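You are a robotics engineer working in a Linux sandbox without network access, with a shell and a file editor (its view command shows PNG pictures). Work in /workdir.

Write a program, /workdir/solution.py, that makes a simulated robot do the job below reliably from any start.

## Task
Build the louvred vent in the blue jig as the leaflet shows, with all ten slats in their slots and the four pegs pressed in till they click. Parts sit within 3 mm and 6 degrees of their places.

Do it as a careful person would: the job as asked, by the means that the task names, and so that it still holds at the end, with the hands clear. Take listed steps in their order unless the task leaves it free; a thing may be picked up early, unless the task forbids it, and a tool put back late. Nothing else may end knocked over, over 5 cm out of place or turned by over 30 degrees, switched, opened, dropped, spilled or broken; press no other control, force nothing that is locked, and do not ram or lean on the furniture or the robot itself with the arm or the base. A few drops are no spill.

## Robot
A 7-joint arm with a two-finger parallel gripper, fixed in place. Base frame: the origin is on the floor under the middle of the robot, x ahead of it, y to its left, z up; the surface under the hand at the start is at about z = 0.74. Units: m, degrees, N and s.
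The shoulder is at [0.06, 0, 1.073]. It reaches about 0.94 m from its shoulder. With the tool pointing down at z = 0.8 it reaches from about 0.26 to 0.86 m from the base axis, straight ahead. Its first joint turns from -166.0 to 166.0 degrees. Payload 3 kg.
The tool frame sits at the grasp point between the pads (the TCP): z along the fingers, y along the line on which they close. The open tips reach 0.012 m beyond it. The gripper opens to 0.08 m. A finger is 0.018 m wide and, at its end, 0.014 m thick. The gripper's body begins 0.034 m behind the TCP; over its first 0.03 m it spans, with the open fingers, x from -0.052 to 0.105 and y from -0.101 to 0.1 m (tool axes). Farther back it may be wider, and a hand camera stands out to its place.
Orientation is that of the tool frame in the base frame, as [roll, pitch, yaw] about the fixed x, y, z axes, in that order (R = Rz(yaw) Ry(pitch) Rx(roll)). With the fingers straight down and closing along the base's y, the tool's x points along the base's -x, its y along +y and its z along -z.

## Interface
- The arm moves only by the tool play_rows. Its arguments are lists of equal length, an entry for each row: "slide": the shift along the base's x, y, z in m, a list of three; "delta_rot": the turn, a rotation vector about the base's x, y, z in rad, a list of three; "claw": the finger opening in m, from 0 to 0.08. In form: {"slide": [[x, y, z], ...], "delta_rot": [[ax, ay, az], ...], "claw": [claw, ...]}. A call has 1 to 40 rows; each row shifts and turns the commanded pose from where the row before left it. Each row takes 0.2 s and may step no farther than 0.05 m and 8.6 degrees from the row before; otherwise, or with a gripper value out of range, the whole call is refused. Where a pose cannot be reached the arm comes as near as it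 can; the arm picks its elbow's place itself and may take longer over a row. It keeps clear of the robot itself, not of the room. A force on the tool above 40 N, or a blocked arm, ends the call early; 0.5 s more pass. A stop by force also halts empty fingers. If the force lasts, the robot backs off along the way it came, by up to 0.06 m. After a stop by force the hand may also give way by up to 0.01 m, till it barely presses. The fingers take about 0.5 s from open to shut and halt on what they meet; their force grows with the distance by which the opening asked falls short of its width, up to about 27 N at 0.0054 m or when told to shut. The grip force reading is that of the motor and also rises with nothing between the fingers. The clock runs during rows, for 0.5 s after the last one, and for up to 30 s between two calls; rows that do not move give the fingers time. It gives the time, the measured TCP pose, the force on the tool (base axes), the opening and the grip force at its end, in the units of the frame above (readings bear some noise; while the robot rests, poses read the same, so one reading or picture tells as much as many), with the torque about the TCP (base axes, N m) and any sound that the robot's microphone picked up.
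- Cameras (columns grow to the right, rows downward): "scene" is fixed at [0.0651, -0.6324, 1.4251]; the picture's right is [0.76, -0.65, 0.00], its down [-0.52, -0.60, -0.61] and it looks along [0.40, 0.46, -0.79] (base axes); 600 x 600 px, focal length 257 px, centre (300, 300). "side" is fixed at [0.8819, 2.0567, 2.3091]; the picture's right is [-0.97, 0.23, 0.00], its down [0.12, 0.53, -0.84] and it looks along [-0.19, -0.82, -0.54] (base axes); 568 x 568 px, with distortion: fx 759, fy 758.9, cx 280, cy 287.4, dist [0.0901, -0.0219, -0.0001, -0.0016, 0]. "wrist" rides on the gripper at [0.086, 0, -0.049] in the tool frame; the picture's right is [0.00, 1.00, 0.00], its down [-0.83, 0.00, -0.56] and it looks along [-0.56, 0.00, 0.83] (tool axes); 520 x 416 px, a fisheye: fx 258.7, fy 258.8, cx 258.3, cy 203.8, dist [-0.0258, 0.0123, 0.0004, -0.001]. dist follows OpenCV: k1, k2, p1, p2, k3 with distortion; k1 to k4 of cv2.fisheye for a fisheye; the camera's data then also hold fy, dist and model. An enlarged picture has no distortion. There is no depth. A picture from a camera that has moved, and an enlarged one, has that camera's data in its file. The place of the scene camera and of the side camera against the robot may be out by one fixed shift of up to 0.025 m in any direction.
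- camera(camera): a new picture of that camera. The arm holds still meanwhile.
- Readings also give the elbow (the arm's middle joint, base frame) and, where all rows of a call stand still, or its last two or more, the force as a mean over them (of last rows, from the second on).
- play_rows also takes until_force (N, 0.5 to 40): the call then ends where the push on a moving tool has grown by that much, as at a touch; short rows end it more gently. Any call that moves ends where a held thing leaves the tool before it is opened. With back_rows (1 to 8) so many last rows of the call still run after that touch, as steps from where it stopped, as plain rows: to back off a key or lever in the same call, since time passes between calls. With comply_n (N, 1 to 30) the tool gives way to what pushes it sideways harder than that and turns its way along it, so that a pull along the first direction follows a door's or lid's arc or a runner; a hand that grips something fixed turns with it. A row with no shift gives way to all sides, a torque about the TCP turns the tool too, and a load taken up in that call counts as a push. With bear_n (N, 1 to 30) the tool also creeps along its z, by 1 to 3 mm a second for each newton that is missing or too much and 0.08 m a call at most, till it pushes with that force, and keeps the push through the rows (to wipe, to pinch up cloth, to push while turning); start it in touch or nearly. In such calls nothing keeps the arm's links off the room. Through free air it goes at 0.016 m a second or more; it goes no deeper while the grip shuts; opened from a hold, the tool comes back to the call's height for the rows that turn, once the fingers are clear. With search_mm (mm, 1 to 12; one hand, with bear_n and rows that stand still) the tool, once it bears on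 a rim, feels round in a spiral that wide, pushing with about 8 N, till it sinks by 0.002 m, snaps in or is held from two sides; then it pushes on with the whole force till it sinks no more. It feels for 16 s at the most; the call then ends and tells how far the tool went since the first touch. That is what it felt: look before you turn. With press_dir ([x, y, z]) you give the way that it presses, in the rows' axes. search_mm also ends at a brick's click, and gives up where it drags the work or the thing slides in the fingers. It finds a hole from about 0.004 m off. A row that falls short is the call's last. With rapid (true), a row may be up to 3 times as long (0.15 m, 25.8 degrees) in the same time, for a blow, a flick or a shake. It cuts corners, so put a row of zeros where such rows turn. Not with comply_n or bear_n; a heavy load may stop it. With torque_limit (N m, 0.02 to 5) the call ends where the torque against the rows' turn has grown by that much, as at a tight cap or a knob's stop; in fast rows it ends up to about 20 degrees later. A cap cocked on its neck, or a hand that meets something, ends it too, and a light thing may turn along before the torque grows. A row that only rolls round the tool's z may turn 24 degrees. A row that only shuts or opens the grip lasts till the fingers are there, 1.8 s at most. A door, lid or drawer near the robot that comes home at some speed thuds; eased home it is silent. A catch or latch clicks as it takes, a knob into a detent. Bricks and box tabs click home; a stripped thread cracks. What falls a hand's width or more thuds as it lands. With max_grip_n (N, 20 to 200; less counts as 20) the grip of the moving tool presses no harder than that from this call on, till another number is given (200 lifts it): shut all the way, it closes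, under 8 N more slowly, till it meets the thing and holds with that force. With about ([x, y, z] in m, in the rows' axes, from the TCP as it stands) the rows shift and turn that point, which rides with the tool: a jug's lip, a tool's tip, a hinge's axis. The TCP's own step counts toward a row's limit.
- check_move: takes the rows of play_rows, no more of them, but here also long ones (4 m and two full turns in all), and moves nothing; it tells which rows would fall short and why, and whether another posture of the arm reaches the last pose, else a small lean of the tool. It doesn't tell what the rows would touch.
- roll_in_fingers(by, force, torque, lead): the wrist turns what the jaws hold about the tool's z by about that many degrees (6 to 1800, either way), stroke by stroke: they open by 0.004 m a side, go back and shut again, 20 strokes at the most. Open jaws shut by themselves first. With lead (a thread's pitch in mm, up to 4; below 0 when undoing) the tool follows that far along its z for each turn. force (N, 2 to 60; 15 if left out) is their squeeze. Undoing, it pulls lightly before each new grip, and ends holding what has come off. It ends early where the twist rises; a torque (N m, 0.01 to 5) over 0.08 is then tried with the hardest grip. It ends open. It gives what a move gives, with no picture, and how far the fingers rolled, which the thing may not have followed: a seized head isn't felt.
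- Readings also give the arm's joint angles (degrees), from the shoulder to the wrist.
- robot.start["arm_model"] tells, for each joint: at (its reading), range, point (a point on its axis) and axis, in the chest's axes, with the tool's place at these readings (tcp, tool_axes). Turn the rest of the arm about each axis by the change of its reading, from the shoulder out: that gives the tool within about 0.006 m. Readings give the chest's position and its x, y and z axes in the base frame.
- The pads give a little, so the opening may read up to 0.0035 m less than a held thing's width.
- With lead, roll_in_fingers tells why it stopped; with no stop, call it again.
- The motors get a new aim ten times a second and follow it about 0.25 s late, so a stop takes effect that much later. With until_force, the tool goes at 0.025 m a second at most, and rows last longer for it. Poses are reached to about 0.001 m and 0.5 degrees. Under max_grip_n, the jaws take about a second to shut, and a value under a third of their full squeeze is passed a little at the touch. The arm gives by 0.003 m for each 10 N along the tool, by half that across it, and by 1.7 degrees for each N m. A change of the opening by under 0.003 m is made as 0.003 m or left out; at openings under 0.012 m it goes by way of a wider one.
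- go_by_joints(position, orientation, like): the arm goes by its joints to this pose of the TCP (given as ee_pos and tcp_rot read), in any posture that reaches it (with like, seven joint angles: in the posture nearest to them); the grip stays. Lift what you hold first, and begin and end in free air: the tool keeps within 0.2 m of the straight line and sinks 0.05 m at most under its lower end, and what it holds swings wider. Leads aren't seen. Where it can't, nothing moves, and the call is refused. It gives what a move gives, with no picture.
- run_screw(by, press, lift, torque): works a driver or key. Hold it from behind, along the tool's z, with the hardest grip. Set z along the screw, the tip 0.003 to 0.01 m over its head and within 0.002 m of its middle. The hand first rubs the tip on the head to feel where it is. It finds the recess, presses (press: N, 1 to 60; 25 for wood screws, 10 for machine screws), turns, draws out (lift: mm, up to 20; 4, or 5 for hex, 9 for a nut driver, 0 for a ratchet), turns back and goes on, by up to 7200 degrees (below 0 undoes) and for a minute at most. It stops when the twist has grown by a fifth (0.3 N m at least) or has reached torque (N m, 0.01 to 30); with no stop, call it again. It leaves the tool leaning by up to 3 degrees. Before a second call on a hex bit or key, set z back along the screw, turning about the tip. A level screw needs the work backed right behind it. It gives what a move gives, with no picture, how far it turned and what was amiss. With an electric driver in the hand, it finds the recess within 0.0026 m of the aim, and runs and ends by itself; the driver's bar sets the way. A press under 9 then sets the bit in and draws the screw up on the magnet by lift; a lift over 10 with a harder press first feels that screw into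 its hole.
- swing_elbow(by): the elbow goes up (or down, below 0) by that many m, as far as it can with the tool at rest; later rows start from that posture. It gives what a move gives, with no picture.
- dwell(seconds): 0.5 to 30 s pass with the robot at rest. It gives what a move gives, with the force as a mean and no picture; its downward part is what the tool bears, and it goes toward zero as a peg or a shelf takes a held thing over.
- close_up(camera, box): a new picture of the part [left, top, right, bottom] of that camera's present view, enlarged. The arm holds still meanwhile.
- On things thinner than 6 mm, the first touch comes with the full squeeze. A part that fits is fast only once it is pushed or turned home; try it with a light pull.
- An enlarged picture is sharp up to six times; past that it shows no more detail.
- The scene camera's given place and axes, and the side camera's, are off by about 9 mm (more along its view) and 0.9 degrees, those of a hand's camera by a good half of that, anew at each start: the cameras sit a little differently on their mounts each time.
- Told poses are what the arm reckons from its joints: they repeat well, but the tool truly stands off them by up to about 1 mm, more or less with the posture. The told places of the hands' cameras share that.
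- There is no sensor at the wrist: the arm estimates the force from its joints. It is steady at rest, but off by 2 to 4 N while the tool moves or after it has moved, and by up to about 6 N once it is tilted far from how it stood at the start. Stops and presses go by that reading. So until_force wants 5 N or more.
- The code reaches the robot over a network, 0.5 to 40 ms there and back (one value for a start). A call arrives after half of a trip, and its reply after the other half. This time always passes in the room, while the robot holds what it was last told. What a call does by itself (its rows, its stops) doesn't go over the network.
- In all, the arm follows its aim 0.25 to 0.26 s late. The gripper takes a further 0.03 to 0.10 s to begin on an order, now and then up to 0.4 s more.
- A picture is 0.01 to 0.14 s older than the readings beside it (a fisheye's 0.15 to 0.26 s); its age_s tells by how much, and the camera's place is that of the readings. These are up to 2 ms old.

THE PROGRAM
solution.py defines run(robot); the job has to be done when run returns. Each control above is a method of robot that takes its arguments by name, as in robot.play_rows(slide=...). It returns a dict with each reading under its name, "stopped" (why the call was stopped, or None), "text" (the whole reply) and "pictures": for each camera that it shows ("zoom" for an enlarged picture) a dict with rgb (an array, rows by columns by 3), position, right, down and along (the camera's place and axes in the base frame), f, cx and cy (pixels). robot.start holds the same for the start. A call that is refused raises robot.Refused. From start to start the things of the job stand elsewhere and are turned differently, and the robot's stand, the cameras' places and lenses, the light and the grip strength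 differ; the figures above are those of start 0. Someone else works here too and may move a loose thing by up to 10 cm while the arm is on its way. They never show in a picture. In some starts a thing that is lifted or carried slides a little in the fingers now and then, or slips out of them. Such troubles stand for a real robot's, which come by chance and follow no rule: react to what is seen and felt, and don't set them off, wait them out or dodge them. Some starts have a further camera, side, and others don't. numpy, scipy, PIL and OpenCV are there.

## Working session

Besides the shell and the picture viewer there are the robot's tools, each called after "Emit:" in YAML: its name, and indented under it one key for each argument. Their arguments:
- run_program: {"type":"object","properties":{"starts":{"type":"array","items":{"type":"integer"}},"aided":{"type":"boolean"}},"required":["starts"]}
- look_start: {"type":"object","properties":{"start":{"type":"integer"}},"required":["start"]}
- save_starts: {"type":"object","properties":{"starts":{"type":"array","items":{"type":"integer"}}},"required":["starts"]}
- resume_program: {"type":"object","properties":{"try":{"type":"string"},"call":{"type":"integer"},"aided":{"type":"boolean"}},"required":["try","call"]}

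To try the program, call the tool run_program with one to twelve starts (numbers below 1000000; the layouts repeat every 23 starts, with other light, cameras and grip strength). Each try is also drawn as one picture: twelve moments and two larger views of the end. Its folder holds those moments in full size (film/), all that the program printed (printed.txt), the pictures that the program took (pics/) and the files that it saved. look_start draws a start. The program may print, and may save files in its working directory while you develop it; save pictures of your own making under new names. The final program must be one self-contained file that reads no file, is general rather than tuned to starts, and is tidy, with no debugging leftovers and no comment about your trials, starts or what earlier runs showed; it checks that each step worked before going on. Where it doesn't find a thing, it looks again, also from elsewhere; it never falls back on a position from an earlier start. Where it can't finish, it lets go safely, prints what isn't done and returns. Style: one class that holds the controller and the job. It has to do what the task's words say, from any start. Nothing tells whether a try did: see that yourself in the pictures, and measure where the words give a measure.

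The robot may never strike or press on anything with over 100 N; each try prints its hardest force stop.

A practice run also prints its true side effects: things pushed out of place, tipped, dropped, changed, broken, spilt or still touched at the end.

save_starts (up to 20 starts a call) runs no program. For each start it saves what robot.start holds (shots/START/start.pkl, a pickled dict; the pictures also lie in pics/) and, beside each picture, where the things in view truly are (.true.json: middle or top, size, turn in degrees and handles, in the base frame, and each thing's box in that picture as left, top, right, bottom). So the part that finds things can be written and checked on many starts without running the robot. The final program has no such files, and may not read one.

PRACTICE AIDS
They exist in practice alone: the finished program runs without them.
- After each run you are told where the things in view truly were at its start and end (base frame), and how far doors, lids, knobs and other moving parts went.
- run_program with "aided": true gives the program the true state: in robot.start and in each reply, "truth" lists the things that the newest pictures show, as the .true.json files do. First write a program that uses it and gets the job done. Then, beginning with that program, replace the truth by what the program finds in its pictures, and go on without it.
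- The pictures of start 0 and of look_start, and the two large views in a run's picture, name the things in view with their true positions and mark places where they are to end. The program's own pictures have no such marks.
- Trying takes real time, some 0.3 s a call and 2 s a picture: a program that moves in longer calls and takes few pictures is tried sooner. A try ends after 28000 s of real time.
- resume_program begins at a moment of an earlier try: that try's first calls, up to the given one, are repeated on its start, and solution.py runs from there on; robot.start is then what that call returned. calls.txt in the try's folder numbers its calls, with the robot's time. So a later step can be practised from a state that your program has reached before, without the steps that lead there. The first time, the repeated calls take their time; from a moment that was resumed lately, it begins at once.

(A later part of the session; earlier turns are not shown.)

```bash
cd /workdir && cat src/a_head.py src/b_shapes.py
```

```text
"""Builds the louvred vent in the blue jig: stiles, rails, slats, cover strips, pegs.

Everything is found with the wrist camera, by fitting models of the parts to the edges in
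its pictures. Lengths are in mm and angles in degrees; a pose is a 4 x 4 matrix. The jig's
frame has its origin on the middle of the base plate, x along the stiles to the robot's
right and y away from the robot.
"""
from functools import cache
from itertools import product
from types import SimpleNamespace as Item

import cv2
import numpy as np
from scipy.optimize import least_squares
from scipy.spatial import ConvexHull
from scipy.spatial.transform import Rotation

# ---------------------------------------------------------------- poses


def shift(x=0.0, y=0.0, z=0.0):
    pose = np.eye(4)
    pose[:3, 3] = x, y, z
    return pose


def posed(rotation, place=(0, 0, 0)):
    pose = shift(*place)
    pose[:3, :3] = rotation
    return pose


def turn(axis, degrees):
    return posed(Rotation.from_euler(axis, degrees, degrees=True).as_matrix())


def twist(vector):
    """The pose given by a shift and a rotation vector (rad)."""
    return posed(Rotation.from_rotvec(vector[3:]).as_matrix(), vector[:3])


def inverse(pose):
    return posed(pose[:3, :3].T, -pose[:3, :3].T @ pose[:3, 3])


def carry(pose, points):
    return np.asarray(points, float) @ pose[:3, :3].T + pose[:3, 3]


def rotvec(pose):
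    return Rotation.from_matrix(pose[:3, :3]).as_rotvec()


def apart(first, second):
    """Distance and angle between two poses."""
    angle = np.linalg.norm(rotvec(inverse(first) @ second))
    return np.linalg.norm(first[:3, 3] - second[:3, 3]), np.degrees(angle)


def bearing(vector):
    return np.degrees(np.arctan2(vector[1], vector[0]))


def wrap(degrees, period=360.0):
    return (degrees + period / 2) % period - period / 2


def unit(vectors):
    return vectors / np.maximum(np.linalg.norm(vectors, axis=-1, keepdims=True), 1e-12)


def box(pose, low, high):
    """A box as one array: three columns of axes, its middle and its half sizes."""
    low, high = np.array(low, float), np.array(high, float)
    return np.c_[pose[:3, :3], carry(pose, (low + high) / 2), np.abs(high - low) / 2]


def carry_boxes(poses, boxes):
    """The boxes at every pose; each pose may have a set of its own."""
    poses = np.array(poses)
    moved = np.array(boxes) + np.zeros((len(poses), 1, 1, 1))
    moved[..., :4] = poses[:, None, :3, :3] @ moved[..., :4]
    moved[..., 3] += poses[:, None, :3, 3]
    return moved


def gaps(boxes, others, enough=40.0):
    """How far each box keeps from all the others at least; below zero where they overlap."""
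    result = np.full(boxes.shape[:-2], enough)
    for other in others:
        axes = other[:, :3].T @ boxes[..., :3]
        middle = (boxes[..., 3] - other[:, 3]) @ other[:, :3]
        near = (np.abs(middle) - other[:, 4] - (np.abs(axes) @ boxes[..., 4:])[..., 0]).max(-1) < result
        own = axes[near].transpose(0, 2, 1)
        fixed = np.broadcast_to(np.eye(3), own.shape)
        lines = np.hstack([own, fixed, unit(np.cross(own[:, None], fixed[:, :, None]).reshape(-1, 9, 3) + 1e-9)])
        spread = np.abs(lines) @ other[:, 4:] + np.abs(lines @ axes[near]) @ boxes[near][..., 4:]
        result[near] = np.minimum(result[near], (np.abs(lines @ middle[near][..., None]) - spread).max((1, 2)))
    return result


# ---------------------------------------------------------------- models of the parts

JIG_THICKNESS = 8.8
STILE_Y, RAIL_X, FRAME_TOP, STRIP_TOP = 80.0, 168.0, 40.0, 52.0
SLOT_LEAN = 40.0
SLOT_X = 28.0 * (np.arange(10) - 4.5)  # middles of the slots, half way up a stile
SLAT_HALF = np.array([74.5, 3.0, 18.0])
RACK_PITCH, RACK_FLOOR, RACK_TOP = 32.65, 12.0, 22.0
PEG_PROFILE = ((-44, 2.5), (-38, 4.0), (0, 4.0)), ((0, 8.0), (12, 8.0), (16, 4.2))
FINGER_TIP = 12.0
DOWN = posed(np.diag([-1.0, 1.0, -1.0]))  # fingers down, camera looking towards +x
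PAD = shift(z=-3.4)  # the tool's place from the middle of its pads


def rectangle(x0, x1, y0, y1, z):
    return np.array([[x0, y0, z], [x1, y0, z], [x1, y1, z], [x0, y1, z]], float)


def cuboid(x0, x1, y0, y1, z0, z1):
    return np.vstack([rectangle(x0, x1, y0, y1, z0), rectangle(x0, x1, y0, y1, z1)])


def ring(x, y, z, radius, corners=16):
    angle = np.arange(corners) * 2 * np.pi / corners
    return np.c_[x + radius * np.cos(angle), y + radius * np.sin(angle), np.full(corners, z)]


def level(corners, z):
    return np.c_[np.array(corners, float), np.full(len(corners), z)]


def chain(corners, closed=True):
    corners = np.array(corners, float)
    return list(zip(corners, np.roll(corners, -1, 0)))[:None if closed else -1]


def cage(bottom, top):
    return chain(bottom) + chain(top) + list(zip(bottom, top))


def beads(start, end, step):
    count = max(1, int(np.linalg.norm(end - start) / step))
    return start + (np.arange(count)[:, None] + 0.5) / count * (end - start)


def make_shape(colour, solids, creases=(), step=2.0):
    """A body made of convex solids. Its outline is told by colour, its creases by shade.

    `rims` holds points on the solids' edges, with the edge's direction and the normals of
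    the two faces; `creases` holds points and directions.
    """
    planes, rims = [], []
    for corners in solids:
        hull = ConvexHull(corners)
        planes.append(np.unique(hull.equations.round(6), axis=0))
        for face, others in enumerate(hull.neighbors):
            for k, other in enumerate(others):
                normals = hull.equations[[face, other], :3]
                if face < other and normals[0] @ normals[1] < 0.9999:
                    a, b = corners[np.delete(hull.simplices[face], k)]
                    rims += [[point, unit(b - a), *normals] for point in beads(a, b, step)]
    lines = [[point, unit(b - a)] for a, b in creases for point in beads(a, b, step)]
    corners = np.vstack(solids)
    low, high = corners.min(0), corners.max(0)
    casing = np.c_[np.vstack([np.eye(3), -np.eye(3)]), np.r_[-high, low]]
    return Item(colour=colour, solids=solids, planes=planes, casing=casing, corners=corners, low=low, high=high,
                rims=np.array(rims), creases=np.array(lines).reshape(-1, 2, 3))


def jig_shape():
    solids = [cuboid(-219.7, 219.7, -117.6, 117.6, -JIG_THICKNESS, 0)]
    creases = chain(solids[0][4:]) + chain(rectangle(-132.2, 132.2, -61.5, 61.5, 5))
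    for mirror in ((1, 1, 1), (1, -1, 1), (-1, 1, 1), (-1, -1, 1)):
        for x0, x1, y0, y1 in ((100, 170, 95.6, 115), (198.9, 217.1, 65, 95)):
            foot = cuboid(x0, x1, y0, y1, 0, 9) * mirror
            top = rectangle(x0 + 2.8, x1 - 2.8, y0 + 2.8, y1 - 2.8, 14) * mirror
            solids.append(np.vstack([foot, top]))
            creases += chain(foot[:4]) + chain(top)
        creases += chain(ring(208.3, 29.9, 0.2, 4) * mirror)
    return make_shape("blue", solids, creases, step=4.0)


def stile_shape(side):
    """The near stile (side 1) has its slots towards +y; the far one is its mirror image."""
    slope = np.tan(np.radians(SLOT_LEAN))
    back = [(-150.55, -15), (150.55, -15), (153.9, 5), (-153.9, 5)]
    solids = [cuboid(-198, 198, -15, 15, 0, 5.7), np.vstack([level(back, 0), level(back, 40)])]
    creases = chain(level(back[:2], 40), False)
    for end in ((1, 1, 1), (-1, 1, 1)):
        horn = [(180.45, 15), (198, 15), (198, -15), (185.45, -15)]
        socket = [(180.45, 15), (155.55, 15), (150.55, -15), (185.45, -15)]
        solids += [np.vstack([level(horn, 0), level(horn, 40)]) * end, cuboid(149, 198, -15, 15, 0, 19.9) * end]
        floor, top = level(socket, 19.9) * end, level(socket, 40) * end
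        creases += chain(level(horn, 40) * end) + chain(floor) + list(zip(floor, top)) + [(top[1], top[2])]
        creases += chain(ring(RAIL_X, 0, 19.9, 4.4) * end)
    left = [(-155.55, 5.7), (-155.55, 40)]
    for x in [*SLOT_X, None]:
        right = [(155.55, 5.7), (155.55, 40)] if x is None else \
            [(x - 4.7 - 14.3 * slope, 5.7), (x - 4.7 + 17 * slope, 37), (x + 10.6, 40)]
        solids.append(np.array([(p, y, z) for p, z in left + right for y in (4.5, 15)]))
        creases += chain([(left[-1][0], 15, 40), (right[-1][0], 15, 40)], False)
        if x is not None:
            creases += chain([(x + 10.6, 15, 40), (x + 10.6, 5, 40), (x + 19, 5, 40)], False)
            left = [(x + 4.7 - 14.3 * slope, 5.7), (x + 4.7 + 17.5 * slope, 37.5), (x + 22.8, 40)]
            for wall in (left, right):
                creases += chain([(p, 15, z) for p, z in wall[:2]], False)
    mirror = np.array([1, side, 1])
    return make_shape("orange", [s * mirror for s in solids], [(a * mirror, b * mirror) for a, b in creases])


def rail_shape():
    body = cuboid(-64.8, 64.8, -18, 18, 0, 39.7)
    solids, creases = [body], chain(body[4:])[::2] + list(zip(body[:4], body[4:]))
    for end in (1, -1):
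        tail = [(64.8 * end, 12), (95 * end, 16.95), (95 * end, -16.95), (64.8 * end, -12)]
        solids.append(np.vstack([level(tail, 21), level(tail, 39.7)]))
        creases += chain(level(tail, 39.7), False) + chain(ring(STILE_Y * end, 0, 39.7, 4.35))
    return make_shape("orange", solids, creases)


def drilled_shape(colour, length, width, height, hole_x):
    body = cuboid(-length / 2, length / 2, -width / 2, width / 2, 0, height)
    holes = chain(ring(hole_x, 0, height, 4.5)) + chain(ring(-hole_x, 0, height, 4.5))
    return make_shape(colour, [body], chain(body[4:]) + holes)


def slat_shape():
    x, y, z = SLAT_HALF
    return make_shape("straw", [np.vstack([cuboid(-x, x, -y, y, 2 - z, z - 2), cuboid(-x, x, -1.5, 1.5, -z, z)])],
                      step=1.0)


def peg_shape():
    """Stands on its point, with the origin under its head."""
    return make_shape("brown", [np.vstack([ring(0, 0, z, r, 24) for z, r in part]) for part in PEG_PROFILE], step=1.0)


def finger_shape(side):
    """One finger, with its pad's face at y = 0."""
    pad = cuboid(-10, 10, -0.5, 15, -11, 13)
    shank = np.vstack([rectangle(-10, 10, 6, 17, -8), rectangle(-12, 12, 15, 28, -27)])
    return make_shape(None, [s * (1, side, 1) for s in (pad, shank, cuboid(-12, 12, 3, 28, -45, -24))], step=6.0)


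@cache
def hand_boxes(opening):
    """The hand, its camera and the wrist, in the tool's frame."""
    parts = [((-21, -93, -45), (21, 93, -34)), ((-21, -101, -100), (21, 101, -41)), ((-32, -70, -100), (32, 70, -62)),
             ((-52, -16, -84), (0, 16, -42)), ((66, -16, -85), (106, 16, -40)), ((0, -9, -100), (106, 9, -62)),
             ((-60, -85, -150), (60, 85, -100)), ((-50, -50, -265), (50, 50, -150))]
    for side in (1, -1):
        parts += [((-x, side * opening / 2, top), (x, side * (opening / 2 + thickness), tip))
                  for x, thickness, top, tip in ((9, 14, -6, 12), (10, 20, -14, -6), (11, 27, -34, -14))]
    return [box(np.eye(4), *part) for part in parts]


def bounds(kind, pose):
    return box(pose, SHAPES[kind].low, SHAPES[kind].high)


SHAPES = {"jig": jig_shape(), "near stile": stile_shape(1), "far stile": stile_shape(-1), "rail": rail_shape(),
          "strip": drilled_shape("orange", 396, 30, 12, RAIL_X), "block": drilled_shape("tan", 84, 40, 36, 22),
          "rack": make_shape(None, [cuboid(-56, 56, -86, 86, 0, RACK_TOP)]), "slat": slat_shape(), "peg": peg_shape(),
          "leaflet": make_shape("white", [cuboid(-225, 225, -4, 150, 0, 345)])}
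FINGERS = {side: finger_shape(side) for side in (1, -1)}
PALM = make_shape(None, [cuboid(-22, 22, -101, 101, -100, -33)], step=50.0)
STOCK = {"near stile": 1, "far stile": 1, "strip": 2, "rail": 2, "slat": 10, "block": 2, "peg": 4}
RESTS = {"slat": shift(z=RACK_FLOOR + SLAT_HALF[2]), "peg": shift(14, 0, 7.95) @ turn("y", 84)}


def level_peg(pose):
    """The same peg, rolled about its axis as RESTS has it."""
    across = unit(np.cross([0, 0, 1], pose[:3, 2]))
    return posed(np.c_[np.cross(across, pose[:3, 2]), across, pose[:3, 2]], pose[:3, 3])


# ---------------------------------------------------------------- grasps


def bar_grasp(kind, x, overlap, spare, flip, pitch, roll=0):
    """Across a long part, `x` from its middle, with the tips `overlap` past its top edge."""
    _, half, top = SHAPES[kind].high
    side, lean = np.sign(roll), np.radians(abs(roll))
    width = (2 * half + overlap * np.sin(lean)) / np.cos(lean)
    pose = shift(x, 0, top) @ turn("z", flip) @ DOWN @ shift(0, -side * half) @ turn("x", roll) \
        @ shift(0, side * width / 2, overlap - FINGER_TIP) @ turn("y", pitch)
    return Item(pose=pose, width=width, opening=round(width + spare), lifts=abs(x) <= 40, shut=None,
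                cost=abs(x) / 3 + abs(pitch) / 4 + abs(roll) - 3 * min(overlap, 14) - overlap / 8 - spare / 4)


def peg_grasp(along, depth, spare, heading, pitch, skew=0, aside=0):
    """From above a lying peg, `along` its axis, with the tips `depth` below that.

    A grasp across the shaft may begin skewed: the shaft then swings into line with the pads.
    """
    width = 60 if heading % 180 else 16 if along > 0 else 8
    lean, slant = np.radians(np.abs([pitch, skew]))
    pose = shift(0, aside, along) @ turn("y", -90) @ shift(z=8.6 * np.cos(lean) + 9 * np.sin(lean) - depth) \
        @ turn("z", heading + skew) @ DOWN @ turn("y", pitch) @ PAD
    return Item(pose=pose, width=width, opening=round(width / np.cos(slant) + 18 * np.tan(slant) + spare), lifts=True,
                shut=peg_grasp(along, depth, spare, heading, pitch) if skew else None,
                cost=4 * abs(width - 16) ** 0.5 + abs(along - 7) / 3 + abs(aside) - depth + (abs(pitch) + abs(skew) - spare) / 4)


@cache
def grasps(kind, makeshift=False):
    """The ways to take a part: for building it in, or makeshift ones for moving it on the bench."""
    flips, pitches = (0, 180), (0, -15, 15, 30, 45)
    if kind == "peg" and makeshift:
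        return [peg_grasp(*way) for way in (*product((7, 12), (6.5, 4, 2.5), (14, 4), flips, pitches),
                                            *product((-12, -20, -28), (4, 2.5), (14, 4), flips, pitches, (0, 25, -25, 50, -50)),
                                            *product([-14], (6, 4.5), (12, 5), (90, -90), pitches, [0], (0, 5, -5)))]
    if kind == "peg":  # half of the quarter turn that sets it upright is made before the fingers shut
        return [Item(pose=shift(-4.5, 0, 7) @ DOWN @ turn("y", -lean) @ PAD, width=16, opening=16 + spare, shut=None,
                     cost=abs(lean - 50) / 2 - spare / 4) for lean, spare in product((44, 50, 56), (14, 6))]
    overlaps = {"strip": (9, 6.5, 2.6), "slat": (12,)}.get(kind, (22, 14))
    if kind == "slat":
        ways = [bar_grasp(kind, *way) for way in product([0], overlaps, [11], flips, (0, 15, 30))]
    elif makeshift:
        places = (0, 40, -40) if kind == "rail" else (0, 40, -40, 90, -90, 135, -135)
        ways = [bar_grasp(kind, *way) for way in product(places, overlaps, (16, 6), flips, (0, 24))]
        overlap, spare, rolls = (2.5, 4, (7, -7)) if kind == "strip" else (6, 10, (12, -12, 21, -21, 29, -29))
        ways += [bar_grasp(kind, *way) for way in product(places, [overlap], [spare], flips, (0, 16, 32), rolls)]
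    else:
        ways = [bar_grasp(kind, *way) for way in product((0, 20, -20, 40, -40), overlaps, (16, 6), flips, (0, 12, 24, 32))]
    hands = carry_boxes([way.pose for way in ways], [hand_boxes(way.opening) for way in ways])
    return [way for way, gap in zip(ways, gaps(hands, [bounds(kind, np.eye(4))]).min(1)) if gap > 1.5]
```

```bash
cd /workdir && cat src/c_vision.py
```

```text
# ---------------------------------------------------------------- pictures

JIG_HUE = np.array([-0.41, -0.28])  # taken from the bench's


def pixels(view, points):
    local = carry(inverse(view.pose), points)
    return view.focal * local[..., :2] / np.maximum(local[..., 2:], 1.0) + view.centre


def sample(image, places):
    places = places.astype(np.float32)
    return cv2.remap(image, places[..., 0], places[..., 1], cv2.INTER_LINEAR, borderMode=cv2.BORDER_REPLICATE)


def hues(rgb):
    """Colour without brightness: log(R / G) and log(G / B)."""
    return -np.diff(np.log(rgb + 3.0), axis=-1)


def guess_bench_hue(hue):
    """The bench's hue under this light: the one that is as common as the jig's beside it."""
    edges = np.arange(-0.6, 0.8, 0.01)
    counts = cv2.GaussianBlur(np.histogram2d(*hue.reshape(-1, 2).T, edges)[0], (0, 0), 2)
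    counts *= 1 + np.roll(counts, (-100 * JIG_HUE).round().astype(int), (0, 1))
    return edges[list(np.unravel_index(counts.argmax(), counts.shape))] + 0.005


def colour_masks(hue):
    """How well each pixel's hue, taken from the bench's, suits each kind of thing."""
    def ramp(values, none, full):
        return ((values - none) / (full - none)).clip(0, 1).astype(np.float32)

    red, warm = hue[..., 0], hue[..., 1]
    green = warm - red
    return {"blue": ramp(red, -0.25, -0.35),
            "white": ramp(red, -0.11, -0.16) * ramp(red, -0.32, -0.27),
            "orange": ramp(red, 0.03, 0.09) * ramp(green, 0.26, 0.16),
            "brown": ramp(red, 0.04, 0.1) * ramp(green, 0.04, -0.02),
            "straw": ramp(green, 0.1, 0.2) * ramp(warm, -0.1, 0.05),
            "tan": ramp(green, 0.06, 0.13) * ramp(warm, -0.08, 0.0)}


def hidden(points, eye, shape):
    """Which points the shape hides from the eye (all in the shape's frame)."""
    def behind(planes, which):
        near = planes[:, :3] @ points[which].T + planes[:, 3:] + 0.05
        drop = near - (planes[:, :3] @ eye[:, None] + planes[:, 3:] + 0.05) + 1e-9
        crossing = near / drop
        return np.where(drop > 0, crossing, 0).max(0).clip(0) < np.where(drop > 0, 1, crossing).min(0).clip(max=1)

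    doubtful, result = behind(shape.casing, ...), np.zeros(len(points), bool)
    for planes in shape.planes:
        if doubtful.any():
            result[doubtful] = behind(planes, doubtful)
            doubtful &= ~result
    return result


def model_edges(view, shape, pose, outline, covers=()):
    """The visible points of the outline or the creases, their pixels and the normals there."""
    eye = carry(inverse(pose), view.pose[:3, 3])
    rows = shape.rims if outline else shape.creases
    if outline:
        facing = np.einsum("ijk,ik->ij", rows[:, 2:], eye - rows[:, 0]) > 0
        rows = rows[facing[:, 0] != facing[:, 1]]
    at = pixels(view, carry(pose, rows[:, 0]))
    rows = rows[((at > 4) & (at < np.array(view.image.shape[1::-1]) - 5)).all(1)]
    across = unit(np.cross(rows[:, 1], eye - rows[:, 0]))
    if outline:
        across *= np.sign(np.einsum("ij,ij->i", across, rows[:, 2] + rows[:, 3]))[:, None]
        behind = rows[:, 0] + 0.4 * across
        seen = ~hidden(behind + 500 * unit(behind - eye), eye, shape)
    else:
        seen = ~hidden(rows[:, 0], eye, shape)
    for cover, place in [*view.fingers, *covers]:
        into = inverse(place) @ pose
        seen[seen] = ~hidden(carry(into, rows[seen, 0]), carry(into, eye), cover)
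    points, along, across = rows[seen, 0], rows[seen, 1], across[seen]
    at, ahead, beside = (pixels(view, carry(pose, points + 0.1 * step)) for step in (0, along, across))
    normals = unit(ahead - at)[:, ::-1] * (1, -1)
    return points, at, normals * np.sign(np.einsum("ij,ij->i", normals, beside - at))[:, None]


def match_edges(view, shape, pose, outline, reach, covers=()):
    """Looks for the picture's edges within `reach` mm of the model's."""
    points, at, normals = model_edges(view, shape, pose, outline, covers)
    if not len(points):
        return None
    scale = view.focal / carry(inverse(view.pose) @ pose, points)[:, 2].clip(20)
    span = np.clip(reach * scale, 2.0, 70.0)
    steps = np.arange(-np.ceil(span.max()) - 4, np.ceil(span.max()) + 5)
    line = at[:, None] + normals[:, None] * steps[:, None]
    sideways = [offset * (normals[:, None, ::-1] * (1, -1)) for offset in (-1.5, 0, 1.5)]
    profile = sum(sample(view.image, line + offset) for offset in sideways) / 3
    slope = np.linalg.norm(profile[:, 2:] - profile[:, :-2], axis=2) / 2
    before, here, after, steps = slope[:, 1:-3], slope[:, 2:-2], slope[:, 3:-1], steps[3:-3]
    worth = here / (here + 6) * (here >= before) * (here > after) * (here > 1.5) * (np.abs(steps) <= span[:, None])
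    if outline:
        likeness = sum(sample(view.masks[shape.colour], line + offset) for offset in sideways) / 3
        worth = np.sqrt(worth) * (likeness[:, :-6] - likeness[:, 6:]).clip(0)
    best = np.arange(len(at)), (worth * np.exp(-0.5 * (steps / span[:, None]) ** 2)).argmax(1)
    bend = np.minimum(before[best] - 2 * here[best] + after[best], -1e-6)
    offset = steps[best[1]] + (0.5 * (before[best] - after[best]) / bend).clip(-0.5, 0.5)
    return Item(view=view, points=points, normals=normals, found=at + normals * offset[:, None], span=span,
                weight=np.where(worth[best] > 0.15, worth[best], 0.0))


def misses(match, pose):
    """How many pixels the found edges lie off the model's."""
    return np.einsum("ij,ij->i", pixels(match.view, carry(pose, match.points)) - match.found, match.normals)


def fit_pose(views, shape, pose, slack, reaches, covers=(), pivot=None):
    """Moves the pose till the model's edges lie on the pictures'.

    `slack` tells how far the pose is expected to be off along and about the axes of `pivot`, else its own.
    Returns the pose and the share of the model's edges that the pictures bear out.
    """
    stiffness = 1 / np.maximum(np.r_[slack[:3], np.radians(slack[3:])], 1e-7) ** 2
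    nudges = np.diag([1e-2] * 3 + [1e-4] * 3)
    pivot = pose if pivot is None else pivot
    offset, change, matches = inverse(pivot) @ pose, np.zeros(6), []
    for reach in reaches:
        kinds = (True, False) if reach <= 2.5 and len(shape.creases) else (True,)
        matches = [match_edges(view, shape, pivot @ twist(change) @ offset, kind, reach, covers)
                   for view in views for kind in kinds]
        matches = [match for match in matches if match]
        if not matches:
            return pose, 0.0
        weight, span = (np.concatenate([getattr(m, key) for m in matches]) for key in ("weight", "span"))
        for tolerance in (0.8, 0.4, 0.25, 0.25):
            errors = [np.concatenate([misses(m, pivot @ twist(change + nudge) @ offset) for m in matches])
                      for nudge in (0, *nudges)]
            slopes = (np.array(errors[1:]) - errors[0]) / nudges.diagonal()[:, None]
            trust = slopes * weight / (1 + (errors[0] / (tolerance * span)) ** 2) ** 2 / span
            change -= np.linalg.solve(trust @ slopes.T + np.diag(stiffness), trust @ errors[0] + stiffness * change)
    pose = pivot @ twist(change) @ offset
    agree = np.concatenate([(np.abs(misses(m, pose)) < 0.5 * m.span) & (m.weight > 0) for m in matches])
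    return pose, agree.mean() * min(1.0, len(agree) / 30)


def fit_resting(views, shape, pose, reach, covers=()):
    """Like fit_pose, for a thing that can only have slid and turned on a level surface."""
    reaches = [r for r in (16, 8, 4, 2, 1) if r <= reach]
    return fit_pose(views, shape, pose, (reach, reach, 0, 0, 0, reach), reaches, covers, shift(*pose[:3, 3]))


def slot_score(views, shape, pose, covers=()):
    """How strongly the pictures show a stile's slots where the pose puts them."""
    matches = [match for view in views if (match := match_edges(view, shape, pose, False, 1.5, covers))]
    scores = [(match.weight * np.exp(-(2 * misses(match, pose) / match.span) ** 2))
              [(np.abs(match.points[:, 0]) < 150) & ((np.abs(match.points[:, 1]) < 14.9) | (match.points[:, 2] < 39))]
              for match in matches]
    return np.concatenate([*scores, [0.0]]).mean()


def edge_strength(view):
    logs = np.log(view.image + 12)
    slope = np.sqrt(sum(np.square(np.gradient(logs, axis=axis)).sum(2) for axis in (0, 1)))
    slope /= slope + 0.05
    return slope - cv2.GaussianBlur(slope, (0, 0), 2.5)


def slide_between(before, after, shape, grip):
    """How far a held thing has slid along the pads (tool's frame), from two like pictures of it."""
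    points, at, normals = map(np.vstack, zip(*(model_edges(before, shape, before.tool @ grip, outline)
                                               for outline in (True, False))))
    across = normals * np.arange(-3, 4)[:, None, None]
    pattern, edges = sample(edge_strength(before), at + across).clip(0), edge_strength(after)

    def worth(slide):
        seen = sample(edges, pixels(after, carry(after.tool @ shift(*slide) @ grip, points)) + across)
        return (seen * pattern).sum() / (np.square(pattern).sum() + 1e-6) - 0.01 * abs(slide[0])

    best = max(product(np.arange(-8, 8.1, 0.4), [0], np.arange(-2, 10, 0.4)), key=worth)
    return np.array(best), worth(best), worth((0, 0, 0))


def nearest_views(views, shape, pose, count=3):
    """The views that show most of the shape, and from nearest by."""
    def worth(view):
        at = pixels(view, carry(pose, shape.corners))
        inside = ((at > 0) & (at < view.image.shape[1::-1])).all(1).mean()
        return inside - np.linalg.norm(view.pose[:3, 3] - pose[:3, 3]) / 500

    return sorted(views, key=worth)[-count:]


def bodies(things):
    return [(SHAPES[thing.kind], thing.pose) for thing in things]


def silhouette(view, covers, grow=0):
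    """The pixels that bodies, given as (shape, pose), cover."""
    mask = np.zeros(view.image.shape[:2], np.uint8)
    for shape, pose in covers:
        for corners in shape.solids:
            if carry(inverse(view.pose) @ pose, corners)[:, 2].max() > 10:
                at = pixels(view, carry(pose, corners)).clip(-2e4, 2e4).round().astype(np.int32)
                cv2.fillConvexPoly(mask, cv2.convexHull(at), 1)
    return cv2.dilate(mask, np.ones((2 * grow + 1, 2 * grow + 1))) > 0


def plan_view(view, image, frame, half, step):
    """The image as seen from straight above, on the frame's xy plane, and where it is valid."""
    x, y = np.meshgrid(np.arange(-half[0], half[0] + 1e-6, step), np.arange(-half[1], half[1] + 1e-6, step))
    at = pixels(view, carry(frame, np.stack([x, y, 0 * x], -1)))
    valid = ((at >= 8) & (at <= np.array(image.shape[1::-1]) - 9)).all(-1)
    return sample(image, at.clip(-1e4, 1e4)), valid


def colour_plan(views, colour, frame, heights, half, step, covers=()):
    """Where the views agree that the colour is, at each of the heights over the frame."""
    total, count = 0, 0
    for view in views:
        free = ~silhouette(view, [*view.fingers, *covers], 2)
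        layers = np.dstack([view.masks[colour] * free, free]).astype(np.float32)
        plans = [plan_view(view, layers, frame @ shift(z=z), half, step) for z in heights]
        total += np.array([plan[..., 0] * valid for plan, valid in plans])
        count += np.array([plan[..., 1] * valid for plan, valid in plans])
    return ((total / np.maximum(count, 1)).min(0) ** 2).astype(np.float32)


def likely_places(plan, shape, rest, half, step, count):
    """The poses on the plan at which the shape, lying as `rest` says, matches it best."""
    outlines = [carry(rest, corners) for corners in shape.solids]
    reach = np.linalg.norm(np.vstack(outlines)[:, :2], axis=1).max()
    size, rim = int(reach / step) + 6, np.ones((7, 7))
    best, angles, stencils = np.zeros(plan.shape, np.float32), np.zeros(plan.shape), {}
    for angle in np.arange(0, 180 if reach > 40 else 360, 450 / max(reach, 45)):
        stencil = stencils[angle] = np.zeros((2 * size + 1, 2 * size + 1), np.float32)
        for corners in outlines:
            at = (carry(turn("z", angle), corners)[:, :2] / step + size).round().astype(np.int32)
            cv2.fillConvexPoly(stencil, cv2.convexHull(at), 1)
        border = cv2.dilate(stencil, rim) - stencil
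        score = cv2.filter2D(plan, -1, stencil / stencil.sum() - 0.7 * border / border.sum())
        angles[score > best] = angle
        best = np.maximum(best, score)
    found = []
    y, x = np.indices(plan.shape) * step - np.array(half)[::-1, None, None]
    corners = np.vstack(outlines)[:, :2]
    while len(found) < count and best.max() > 0.2:
        peak = np.unravel_index(best.argmax(), best.shape)
        pose = shift(x[peak], y[peak]) @ turn("z", angles[peak])
        found.append((pose, best[peak]))
        local = carry(inverse(pose), np.dstack([x, y, 0 * x]))[..., :2]
        best[(np.abs(local) < 0.6 * np.ptp(corners, axis=0) + 12).all(-1)] = 0
    return found


def blobs(mask, half, step, least):
    """The points (mm) of each patch in a plan view that covers at least `least` square mm."""
    count, labels, stats, _ = cv2.connectedComponentsWithStats(mask.astype(np.uint8), connectivity=4)
    return [(np.argwhere(labels == k)[:, ::-1] * step - half).astype(np.float32)
            for k in range(1, count) if stats[k, cv2.CC_STAT_AREA] * step ** 2 >= least]


def oblong(points):
    """Pose, length and width of the smallest rectangle round the points."""
    middle, (length, width), angle = cv2.minAreaRect(points)
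    if length < width:
        length, width, angle = width, length, angle + 90
    return shift(*middle) @ turn("z", angle), length, width
```

```bash
cd /workdir && cat src/d_arm.py
```

```text
# ---------------------------------------------------------------- the robot

BENCH_GUESS = 740.0
BENCH_MIDDLE, BENCH_HALF = np.array([0, 70]), np.array([640, 300])  # the part that is searched, in the jig's frame
HOVER = 55.0
UP = np.array([0.0, 0.0, 1.0])
TRIES = np.vstack([(0, 0), ring(0, 0, 0, 1, 6)[:, :2], ring(0, 0, 0, 2, 10)[:, :2], (0, 0)])
SHOULDER = np.array([60.0, 0.0])
CAMERA_MOUNT = shift(86, 0, -49) @ turn("y", -34.175) @ turn("z", 90)


def line(start, end, step=25.0):
    """Poses on the straight way between two of the same attitude."""
    way = end[:3, 3] - start[:3, 3]
    count = int(np.ceil(np.linalg.norm(way) / step - 1e-3))
    return [shift(*way * (k + 1) / count) @ start for k in range(count)]


def heading_and_lean(tool):
    """Splits the tool's attitude into a turn about the vertical and a lean."""
    attitude = tool @ DOWN
    x, y, z, w = Rotation.from_matrix(attitude[:3, :3]).as_quat()
    heading = np.degrees(2 * np.arctan2(z, w))
    return heading, rotvec(turn("z", -heading) @ attitude)


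class VentBuilder:
    """The controller and the job."""

    def __init__(self, robot):
        self.robot = robot
        self.start = self.reading = robot.start
        self.lens = robot.start["pictures"]["wrist"]
        self.aim = self.tool
        self.opening = 80.0
        self.mount = CAMERA_MOUNT
        self.bench = BENCH_GUESS
        self.jig = None
        self.bench_hue = None
        self.things = []  # the loose things and the parts that are built in
        self.fixtures = []  # boxes
        self.held = None
        self.snapped = False

    # ------------------------------------------------------------ kinematics

    @property
    def tool(self):
        attitude = Rotation.from_euler("xyz", self.reading["tcp_rot"], degrees=True)
        return posed(attitude.as_matrix(), 1000 * np.array(self.reading["ee_pos"]))

    @property
    def width(self):
        return 1000 * self.reading["gripper_width"]

    @property
    def joints(self):
        return np.array(self.reading["joint angles"], float)

    def arm_chain(self, joints):
        """The tool's poses, the Jacobians and the joints' places (m, rad) for rows of joint angles."""
        model = self.start["arm_model"]
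        rotation = np.tile(np.array(self.start["chest axes"], float).T, (len(joints), 1, 1))
        origin = np.tile(np.array(self.start["chest position"], float), (len(joints), 1))
        axes, points = [], []
        for k, (axis, point) in enumerate(zip(unit(np.array(model["axis"])), np.array(model["point"]))):
            axes.append(rotation @ axis)
            points.append(rotation @ point + origin)
            angles = np.radians(joints[:, k] - model["at"][k])
            rotation = rotation @ Rotation.from_rotvec(angles[:, None] * axis).as_matrix()
            origin = points[-1] - rotation @ point
        place = rotation @ np.array(model["tcp"]) + origin
        columns = [np.hstack([np.cross(axis, place - point), axis]) for axis, point in zip(axes, points)]
        return rotation @ np.array(model["tool_axes"]).T, place, np.stack(columns, -1), np.stack(points, 1)

    def postures(self, tools):
        """Elbow-up joint angles for tool poses, and the room (degrees) they leave to the limits."""
        tools = np.array(tools)
        low, high = np.array(self.start["arm_model"]["range"], float).T
        low[3] = 38.0  # the arm is at full stretch
        joints = np.tile([0.0, 10, 0, 120, 0, 55, 0], (len(tools), 1))
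        joints[:, 0] = bearing([tools[:, 0, 3] - 60, tools[:, 1, 3]])
        middle = (low[6] + high[6]) / 2
        joints[:, 6] = middle + wrap(joints[:, 0] - [heading_and_lean(tool)[0] for tool in tools] - middle)
        for step in range(40):
            rotation, place, jacobian, _ = self.arm_chain(joints)
            error = np.hstack([tools[:, :3, 3] / 1000 - place,
                               Rotation.from_matrix(tools[:, :3, :3] @ rotation.transpose(0, 2, 1)).as_rotvec()])
            wish = 0.3 * ((low + 20 - joints).clip(0) - (joints - high + 20).clip(0))
            wish[:, 2] -= 0.1 * joints[:, 2]
            wish = np.radians(wish)[..., None] * (step < 32)
            back = jacobian.transpose(0, 2, 1)
            move = wish + back @ np.linalg.solve(jacobian @ back + 1e-4 * np.eye(6), error[..., None] - jacobian @ wish)
            move = np.degrees(move[..., 0])
            joints = (joints + move / np.maximum(1, np.abs(move).max(1, keepdims=True) / 20)).clip(low, high)
        room = np.minimum(joints - low, high - joints).min(1)
        return joints, np.where(np.abs(error).max(1) < 2e-3, room, -1.0)

    def obstacles(self, skip=None, frame_height=None):
        """Boxes round all that stands on the bench now, or will once the frame is built; the bench first."""
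        things = [thing for thing in self.things if thing is not skip and thing is not self.held]
        boxes = [box(shift(z=self.bench), (-2000, -2000, -400), (2000, 2000, 0)), *self.fixtures]
        if frame_height:
            things = [thing for thing in things if thing.kind in ("peg", "block", "rack", "leaflet")]
            boxes.append(box(self.jig, (-199, -96, 0), (199, 96, frame_height)))
        return boxes + [bounds(thing.kind, thing.pose) for thing in things]

    def assess(self, tools, openings=None, obstacles=None):
        """For each tool pose: the joints, their room, and the gap that arm, hand and load keep to things."""
        joints, room = self.postures(tools)
        if openings is None:
            parts = hand_boxes(round(self.opening)) + ([bounds(self.held.kind, self.held.grip)] if self.held else [])
        else:
            parts = [hand_boxes(opening) for opening in openings]
        points = 1000 * self.arm_chain(joints)[3]
        along = unit(points[:, 3] - points[:, 4])
        across = unit(np.cross(along, points[:, 6] - points[:, 4]))
        forearm = np.stack([along, across, np.cross(along, across), points[:, 4] + 125 * along,
                            np.tile((175, 75, 55), (len(joints), 1))], -1)
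        boxes = np.hstack([carry_boxes(tools, parts), forearm[:, None]])
        return joints, room, gaps(boxes, obstacles or self.obstacles()).min(1)

    def rate(self, pairs, obstacles, least_room=0.0, least_gap=0.3):
        """What it costs to come down to each (part's pose, grasp); infinite where it can't be done."""
        costs = np.full(len(pairs), np.inf)
        if not pairs:
            return costs
        tools = np.array([pose @ grasp.pose for pose, grasp in pairs])
        openings = np.array([grasp.opening for _, grasp in pairs])
        fits = gaps(carry_boxes(tools, [hand_boxes(opening) for opening in openings]), obstacles, 1.0).min(1) > 0
        if fits.any():
            tools = np.vstack([tools[fits], shift(z=HOVER) @ tools[fits]])
            room, gap = np.reshape(self.assess(tools, np.tile(openings[fits], 2), obstacles)[1:], (2, 2, -1)).min(1)
            worth = room.clip(max=20) / 4 - 20 / (room.clip(0) + 1) + 2 * gap.clip(max=4) + gap / 10
            costs[fits] = np.where((room >= least_room) & (gap >= least_gap), -worth, np.inf)
        return costs

    # ------------------------------------------------------------ moving

    def follow(self, path, pace=35.0, spin=7.0, rest=0, **options):
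        """Moves through the poses at `pace` mm and `spin` degrees a row; False if it ends early."""
        rows, last = [], self.aim
        for pose in path:
            distance, angle = apart(last, pose)
            count = int(max(1, np.ceil(distance / pace), np.ceil(angle / spin)))
            rows += [np.r_[(pose[:3, 3] - last[:3, 3]) / 1000, rotvec(pose @ inverse(last))] / count] * count
            last = pose
        rows = np.array(rows + [np.zeros(6)] * rest)
        for first in range(0, len(rows), 40):
            part = rows[first:first + 40]
            self.reading = self.robot.play_rows(slide=part[:, :3].tolist(), delta_rot=part[:, 3:].tolist(),
                                                claw=[self.opening / 1000] * len(part), **options)
            self.snapped |= any(sound in self.reading["text"].partition("heard:")[2] for sound in ("snap", "click"))
            if self.held and self.width < self.held.width - 4:
                self.aim, lost, self.held = self.tool, self.held, None
                raise InterruptedError(f"the {lost.kind} slipped out of the fingers")
            if self.reading["stopped"] or "out of reach" in self.reading["text"]:
                self.aim = self.tool
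                return False
        self.aim = last
        return True

    def route(self, start, goal, start_joints, goal_joints):
        """Poses on an arc round the robot, with the wrist turning the way that its range allows."""
        (heading, lean), (last_heading, last_lean) = heading_and_lean(start), heading_and_lean(goal)
        ends = [np.array([bearing(p[:3, 3] - (60, 0, 0)), np.hypot(p[0, 3] - 60, p[1, 3]), p[2, 3]])
                for p in (start, goal)]
        expected = ends[1][0] - ends[0][0] - (goal_joints[6] - start_joints[6])
        swing = expected + wrap(last_heading - heading - expected)
        count = int(max(apart(start, goal)[0] / 28, np.hypot(swing, np.degrees(np.linalg.norm(last_lean - lean))) / 6)) + 1
        path = []
        for share in np.arange(1, count + 1) / count:
            angle, radius, height = ends[0] + share * (ends[1] - ends[0])
            place = carry(shift(60, 0, height) @ turn("z", angle), (radius, 0, 0))
            attitude = turn("z", heading + share * swing) @ twist(np.r_[0, 0, 0, lean + share * (last_lean - lean)])
            path.append(shift(*place) @ attitude @ DOWN)
        return path

    def travel(self, goal):
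        """Goes to the pose by the lowest way that is in reach and clear of everything."""
        (posture, joints), (room, _), end_gaps = self.assess([self.aim, goal])
        if room >= 0 and end_gaps[0] > 35 and np.abs(posture - self.joints).max() > 25:
            attitude = Rotation.from_matrix(self.aim[:3, :3]).as_euler("xyz", degrees=True)
            note("posture", self.joints, posture)
            self.reading = self.robot.go_by_joints(position=(self.aim[:3, 3] / 1000).tolist(),
                                                   orientation=attitude.tolist(), like=posture.tolist())
        best = -np.inf, None
        for height, radius in ((0, 900), (130, 900), (190, 700), (260, 560), (400, 560), (190, 400)):
            ends = [self.aim.copy(), goal.copy()]
            for end in ends:
                end[2, 3] = max(end[2, 3], self.bench + min(height, 130))
            tops = [end.copy() for end in ends]
            for top in tops:
                out = top[:2, 3] - SHOULDER
                top[:2, 3] = SHOULDER + unit(out) * np.clip(np.linalg.norm(out), 330 * (radius < 900), radius)
                top[2, 3] = max(top[2, 3], self.bench + height)
            path = [*line(self.aim, ends[0]), *line(ends[0], tops[0]), *self.route(*tops, self.joints, joints),
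                    *line(tops[1], ends[1]), *line(ends[1], goal)]
            _, room, gap = self.assess(path)
            places = np.array(path)[:, :3, 3]
            wanted = np.min([end_gap - 2 + 0.2 * np.linalg.norm(places - end[:3, 3], axis=1)
                             for end, end_gap in zip((self.aim, goal), end_gaps)], 0).clip(max=25)
            worth = min(0, (gap - wanted).min()) - 10 * (room.min() < 0)
            if worth > best[0]:
                best = worth, path
            if worth == 0:
                break
        return best[0] > -22 and self.follow(best[1], rest=2)

    def go(self, goal):
        if not self.travel(goal):
            raise InterruptedError("the arm did not get where it was to go")

    def settle(self, goal):
        """Works off most of what the arm falls short of the pose."""
        for _ in range(3):
            miss = goal[:3, 3] - self.tool[:3, 3]
            if not 0.3 < np.abs(miss).max() < 4:
                break
            self.follow([shift(*0.6 * miss) @ self.aim], rest=1)

    def glide(self, goal, **options):
        """A straight move that keeps the correction made so far."""
        return self.follow([posed(goal[:3, :3], self.aim[:3, 3] + goal[:3, 3] - self.tool[:3, 3])], **options)

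    def rise(self, height, pace=12.0):
        self.follow([shift(z=height) @ self.aim], pace=pace, rest=1)

    def set_jaws(self, opening):
        self.opening = opening
        self.follow([], rest=4)
```

```bash
cd /workdir && cat src/e_look.py
```

```text
    # ------------------------------------------------------------ looking

    def picture(self, points):
        """An enlarged wrist picture that takes in the points."""
        local = carry(inverse(self.tool @ self.mount), points)
        angle = np.arctan2(np.hypot(local[:, 0], local[:, 1]), local[:, 2])
        angle = angle * np.polyval([*self.lens["dist"][::-1], 1], angle.clip(0, 1.3) ** 2)
        at = self.lens["f"] * angle[:, None] * unit(local[:, :2]) + (self.lens["cx"], self.lens["cy"])
        size = np.array(self.lens["rgb"].shape[1::-1])
        low = np.clip(at.min(0), 0, size - 40)
        box = np.r_[low, np.clip(at.max(0), low + 40, size)].round().astype(int).tolist()
        shot = self.robot.close_up(camera="wrist", box=box)["pictures"]["zoom"]
        return self.make_view(shot)

    def make_view(self, shot):
        axes = Rotation.from_matrix(np.array([shot["right"], shot["down"], shot["along"]]).T).as_matrix()
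        tool = posed(axes @ CAMERA_MOUNT[:3, :3].T, self.tool[:3, 3])
        view = Item(tool=tool, pose=tool @ self.mount, focal=shot["f"],
                    centre=np.array([shot["cx"], shot["cy"]]) - 0.5,
                    image=cv2.GaussianBlur(np.asarray(shot["rgb"], np.float32), (0, 0), 0.7),
                    fingers=[(shape, tool @ shift(0, side * self.width / 2)) for side, shape in FINGERS.items()])
        view.fingers.append((PALM, tool))
        view.hue = hues(cv2.GaussianBlur(view.image, (0, 0), 0.8))
        view.masks = colour_masks(view.hue - (guess_bench_hue(view.hue) if self.bench_hue is None else self.bench_hue))
        return view

    def look_from(self, target, distance, headings, pitches=(20,), dip=20, roll=0):
        """Takes the camera to where it sees the target `dip` degrees off the fingers' direction.

        Earlier headings and pitches are preferred.
        """
        choices = [shift(*target) @ turn("z", heading) @ DOWN @ turn("x", roll) @ turn("y", pitch - dip)
                   @ shift(0, 0, -distance) @ turn("y", dip) @ shift(*-self.mount[:3, 3])
                   for pitch in pitches for heading in headings]
        _, room, gap = self.assess(choices)
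        order = np.argsort(-np.minimum(np.minimum(room, gap - 10), 12), kind="stable")
        return any(self.travel(choices[k]) for k in order[:3] if room[k] >= 0 and gap[k] > 8)

    # ------------------------------------------------------------ the jig and the camera's mount

    def blue_patch(self, view):
        """Pose, length and width of the largest blue patch within reach on the bench."""
        frame, half = shift(350, 0, self.bench + JIG_THICKNESS), np.array([600, 900])
        blue, valid = plan_view(view, view.masks["blue"], frame, half, 3.0)
        mask = cv2.morphologyEx(((blue > 0.7) & valid).astype(np.uint8), cv2.MORPH_OPEN, np.ones((9, 9)))
        patches = [points for points in blobs(mask, half, 3.0, 8000) if oblong(points)[1] < 560]
        patches = [points for points in patches if 300 < np.linalg.norm(points.mean(0) + frame[:2, 3]) < 800]
        if not patches:
            return None
        pose, length, width = oblong(max(patches, key=len))
        pose = frame @ pose
        return pose @ turn("z", 180 * (pose[:2, 1] @ pose[:2, 3] < 0)), length, width

    def jig_in(self, view):
        """The jig's pose by this picture alone, or None."""
        patch = self.blue_patch(view)
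        if patch is None or abs(patch[1] - 440) > 70 or abs(patch[2] - 236) > 50:
            return None
        pose, share = fit_pose([view], SHAPES["jig"], patch[0], (20, 20, 20, 1, 1, 3), (20, 10, 5, 2.5, 1.5))
        return pose if share > 0.45 else None

    def find_jig(self):
        def below():
            return self.picture(carry(shift(*(self.tool @ self.mount)[:2, 3], self.bench), ring(0, 0, 0, 420)))

        for angle in (None, 0, -35, 35, -70, 70):
            if angle is not None:
                self.look_from(carry(turn("z", angle), (480, 0, self.bench)), 430, [angle])
            for _ in range(2):
                patch = self.blue_patch(below())
                if patch is None:
                    break
                self.look_from(patch[0][:3, 3], 380, bearing(patch[0][:3, 3]) + np.array([0, 30, -30]))
                view = self.picture(carry(patch[0], ring(0, 0, 0, 260)))
                self.jig = self.jig_in(view)
                if self.jig is not None:
                    hue, valid = plan_view(view, view.hue, self.jig, (190, 90), 4.0)
                    self.bench_hue = np.median(hue[valid], 0) - JIG_HUE
                    return
        raise RuntimeError("the jig was not found")

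    def calibrate(self):
        """Finds how the camera sits on the hand, and the jig's exact pose, from views all round."""
        shape, matches = SHAPES["jig"], []
        headings = bearing(self.jig[:3, 1]) + np.array([0, 20, -20, 40, -40])
        for heading, pitch in ((0, 30), (-70, 5), (70, 5)):
            self.look_from(self.jig[:3, 3], 350, headings + heading, (pitch, 20), dip=25)
            view = self.picture(carry(self.jig, shape.corners * 1.05))
            pose = self.jig_in(view)
            if pose is not None:
                matches.append(match_edges(view, shape, pose, False, 1.0))
        if len(matches) > 1:
            self.solve_mount(matches)
        for x, y, heading, pitch, dip, roll in ((1, -1, 90, 0, 15, 0), (1, 1, 150, 0, 20, 0), (-1, 1, 90, 0, 25, -20),
                                                (-1, -1, 30, 35, 35, 0), (-1, 1, 0, 0, 20, 25), (-1, -1, -90, 5, 15, 0),
                                                (1, 1, -90, 30, 25, 0), (1, -1, 0, 20, 15, -25), (1, 1, 0, -5, 25, 0)):
            corner = self.jig @ shift(175 * x, 72 * y)
            self.look_from(corner[:3, 3], 230, headings + heading, (pitch, 20), dip, roll)
            view = self.picture(carry(corner, ring(0, 0, 0, 70)))
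            pose, share = fit_pose([view], shape, self.jig, (8, 8, 8, 1, 1, 1), (10, 5, 2.5, 1.2, 0.6))
            if share > 0.45:
                matches.append(match_edges(view, shape, pose, False, 0.6))
        if len(matches) < 7:
            raise RuntimeError("the jig was not seen well enough to calibrate the camera")
        self.solve_mount(matches)

    def solve_mount(self, matches):
        """Each picture may be a little off the place that the arm tells for it."""
        mount, jig = self.mount, shift(*self.jig[:3, 3]) @ turn("z", bearing(self.jig[:3, 0]))

        def errors(x):
            self.mount, self.jig = mount @ twist(x[:6]), jig @ twist(x[6:12])
            for match, play in zip(matches, x[12:].reshape(-1, 3)):
                match.view.pose = shift(*play) @ match.view.tool @ self.mount
            priors = np.repeat(np.r_[300 * x[9:11], x[12:]], 20)
            return np.concatenate([misses(match, self.jig) * match.weight for match in matches] + [priors])

        scale = np.r_[np.repeat([1, 3e-3, 1, 3e-3], 3), np.ones(3 * len(matches))]
        rough = least_squares(errors, 0 * scale, x_scale=scale, max_nfev=10)
        errors(least_squares(errors, rough.x, x_scale=scale, loss="cauchy", f_scale=0.4, max_nfev=10).x)
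        self.bench = self.jig[2, 3] - JIG_THICKNESS

    # ------------------------------------------------------------ finding the things

    def survey_views(self, rows=(-60, 190)):
        """Pictures of the whole bench from straight above."""
        views = []
        for k, y in enumerate(rows):
            for x in (480, 240, 0, -240, -480)[::(-1) ** k]:
                target = carry(self.jig, (x, y, 0))
                out = target[:2] - SHOULDER
                self.look_from(target, 400, bearing(out) + np.array([0, 30, -30]), (15, 5, 30, -5, -15, -25), 20)
                views.append(self.picture(carry(self.jig, ring(x, y, 0, 240))))
        return views

    def find_leaflet(self, views):
        """The leaflet stands behind the jig and leans back from its foot."""
        frame, half = self.jig @ shift(0, 260, -JIG_THICKNESS), np.array([640, 130])
        patches = blobs(colour_plan(views, "white", frame, (0,), half, 2.0) > 0.5, half, 2.0, 5000)
        if patches:
            corners = cv2.approxPolyDP(cv2.convexHull(max(patches, key=len)), 5, True)[:, 0]
            sides = np.roll(corners, -1, 0) - corners
            foot = sides[:, 0].argmax()
            pose = shift(*corners[foot] + sides[foot] / 2) @ turn("z", bearing(sides[foot])) @ turn("x", -25)
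            self.things = [thing for thing in self.things if thing.kind != "leaflet"]
            self.things.append(Item(kind="leaflet", pose=frame @ pose, built=False))

    def candidates(self, views, kind, count, frame, half, covers):
        """Up to `count` things of the kind that rest on the frame's plane."""
        shape, rest = SHAPES[kind], RESTS.get(kind, np.eye(4))
        heights = {"slat": (30, 46), "peg": (6,), "rail": (22, 38)}.get(kind, (2, shape.high[2] - 2))
        step = 4.0 if shape.high[0] > 90 else 2.0
        plan = colour_plan(views, shape.colour, frame, heights, half, step, covers)
        found = []
        for place, likeness in likely_places(plan, shape, rest, half, step, count + 3):
            near = nearest_views(views, shape, frame @ place @ rest)
            for angle in (0, 180) if "stile" in kind else (0,):
                pose, share = fit_resting(near, shape, frame @ place @ turn("z", angle) @ rest, 8, covers)
                if kind == "peg" and gaps(bounds(kind, pose)[None], self.obstacles()[1:]) < -3:
                    pose, share = fit_pose(near, shape, pose, (4, 4, 4, 15, 15, 0), (8, 4, 2, 1), covers)
                    pose = level_peg(pose)
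                if min(likeness, share) > 0.35 and likeness * share > 0.2:
                    score = likeness * (slot_score(near, shape, pose, covers) if "stile" in kind else share)
                    found.append(Item(kind=kind, pose=pose, built=False, score=score))
        return sorted(found, key=lambda thing: -thing.score)[:count]

    def take_stock(self, views):
        """Finds all the loose things anew."""
        self.things = [thing for thing in self.things if thing.built or thing is self.held or thing.kind not in STOCK]
        frame = self.jig @ shift(*BENCH_MIDDLE, -JIG_THICKNESS)
        for kind, count in STOCK.items():
            count -= sum(thing.kind == kind for thing in self.things)
            if count:
                self.things += self.candidates(views, kind, count, frame, BENCH_HALF, self.covers())
            if kind == "slat":
                self.add_racks()

    def add_racks(self):
        """A rack stands under every row of five slats."""
        slats = self.loose("slat")
        for slat in slats:
            row = [other for other in slats if apart(slat.pose, other.pose)[0] < 2.3 * RACK_PITCH]
            if len(row) == 5:
                self.things = [thing for thing in self.things
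                               if thing.kind != "rack" or apart(thing.pose, slat.pose)[0] > 150]
                self.things.append(Item(kind="rack", pose=slat.pose @ inverse(RESTS["slat"]), built=False))

    def loose(self, kind):
        return [thing for thing in self.things if thing.kind == kind and not thing.built]

    def covers(self, thing=None):
        return bodies(other for other in self.things if other is not thing and other.kind != "rack")

    def see(self, thing, margin=12):
        shape = SHAPES[thing.kind]
        corners = cuboid(*np.c_[shape.low - margin, shape.high + margin].ravel())
        return self.picture(carry(thing.pose, np.vstack([corners * (share, 1, 1) for share in (1, 0.5, 0)])))

    def see_from_above(self, thing, margin=20):
        middle = bounds(thing.kind, thing.pose)[:, 3]
        headings = heading_and_lean(self.aim)[0], *(bearing(middle[:2] - SHOULDER) + np.array([0, 45, -45, 180]))
        self.look_from(middle, 150 + 0.8 * SHAPES[thing.kind].high[0], headings, (25, 10, 40, -10, -25), 25)
        return self.see(thing, margin)
```

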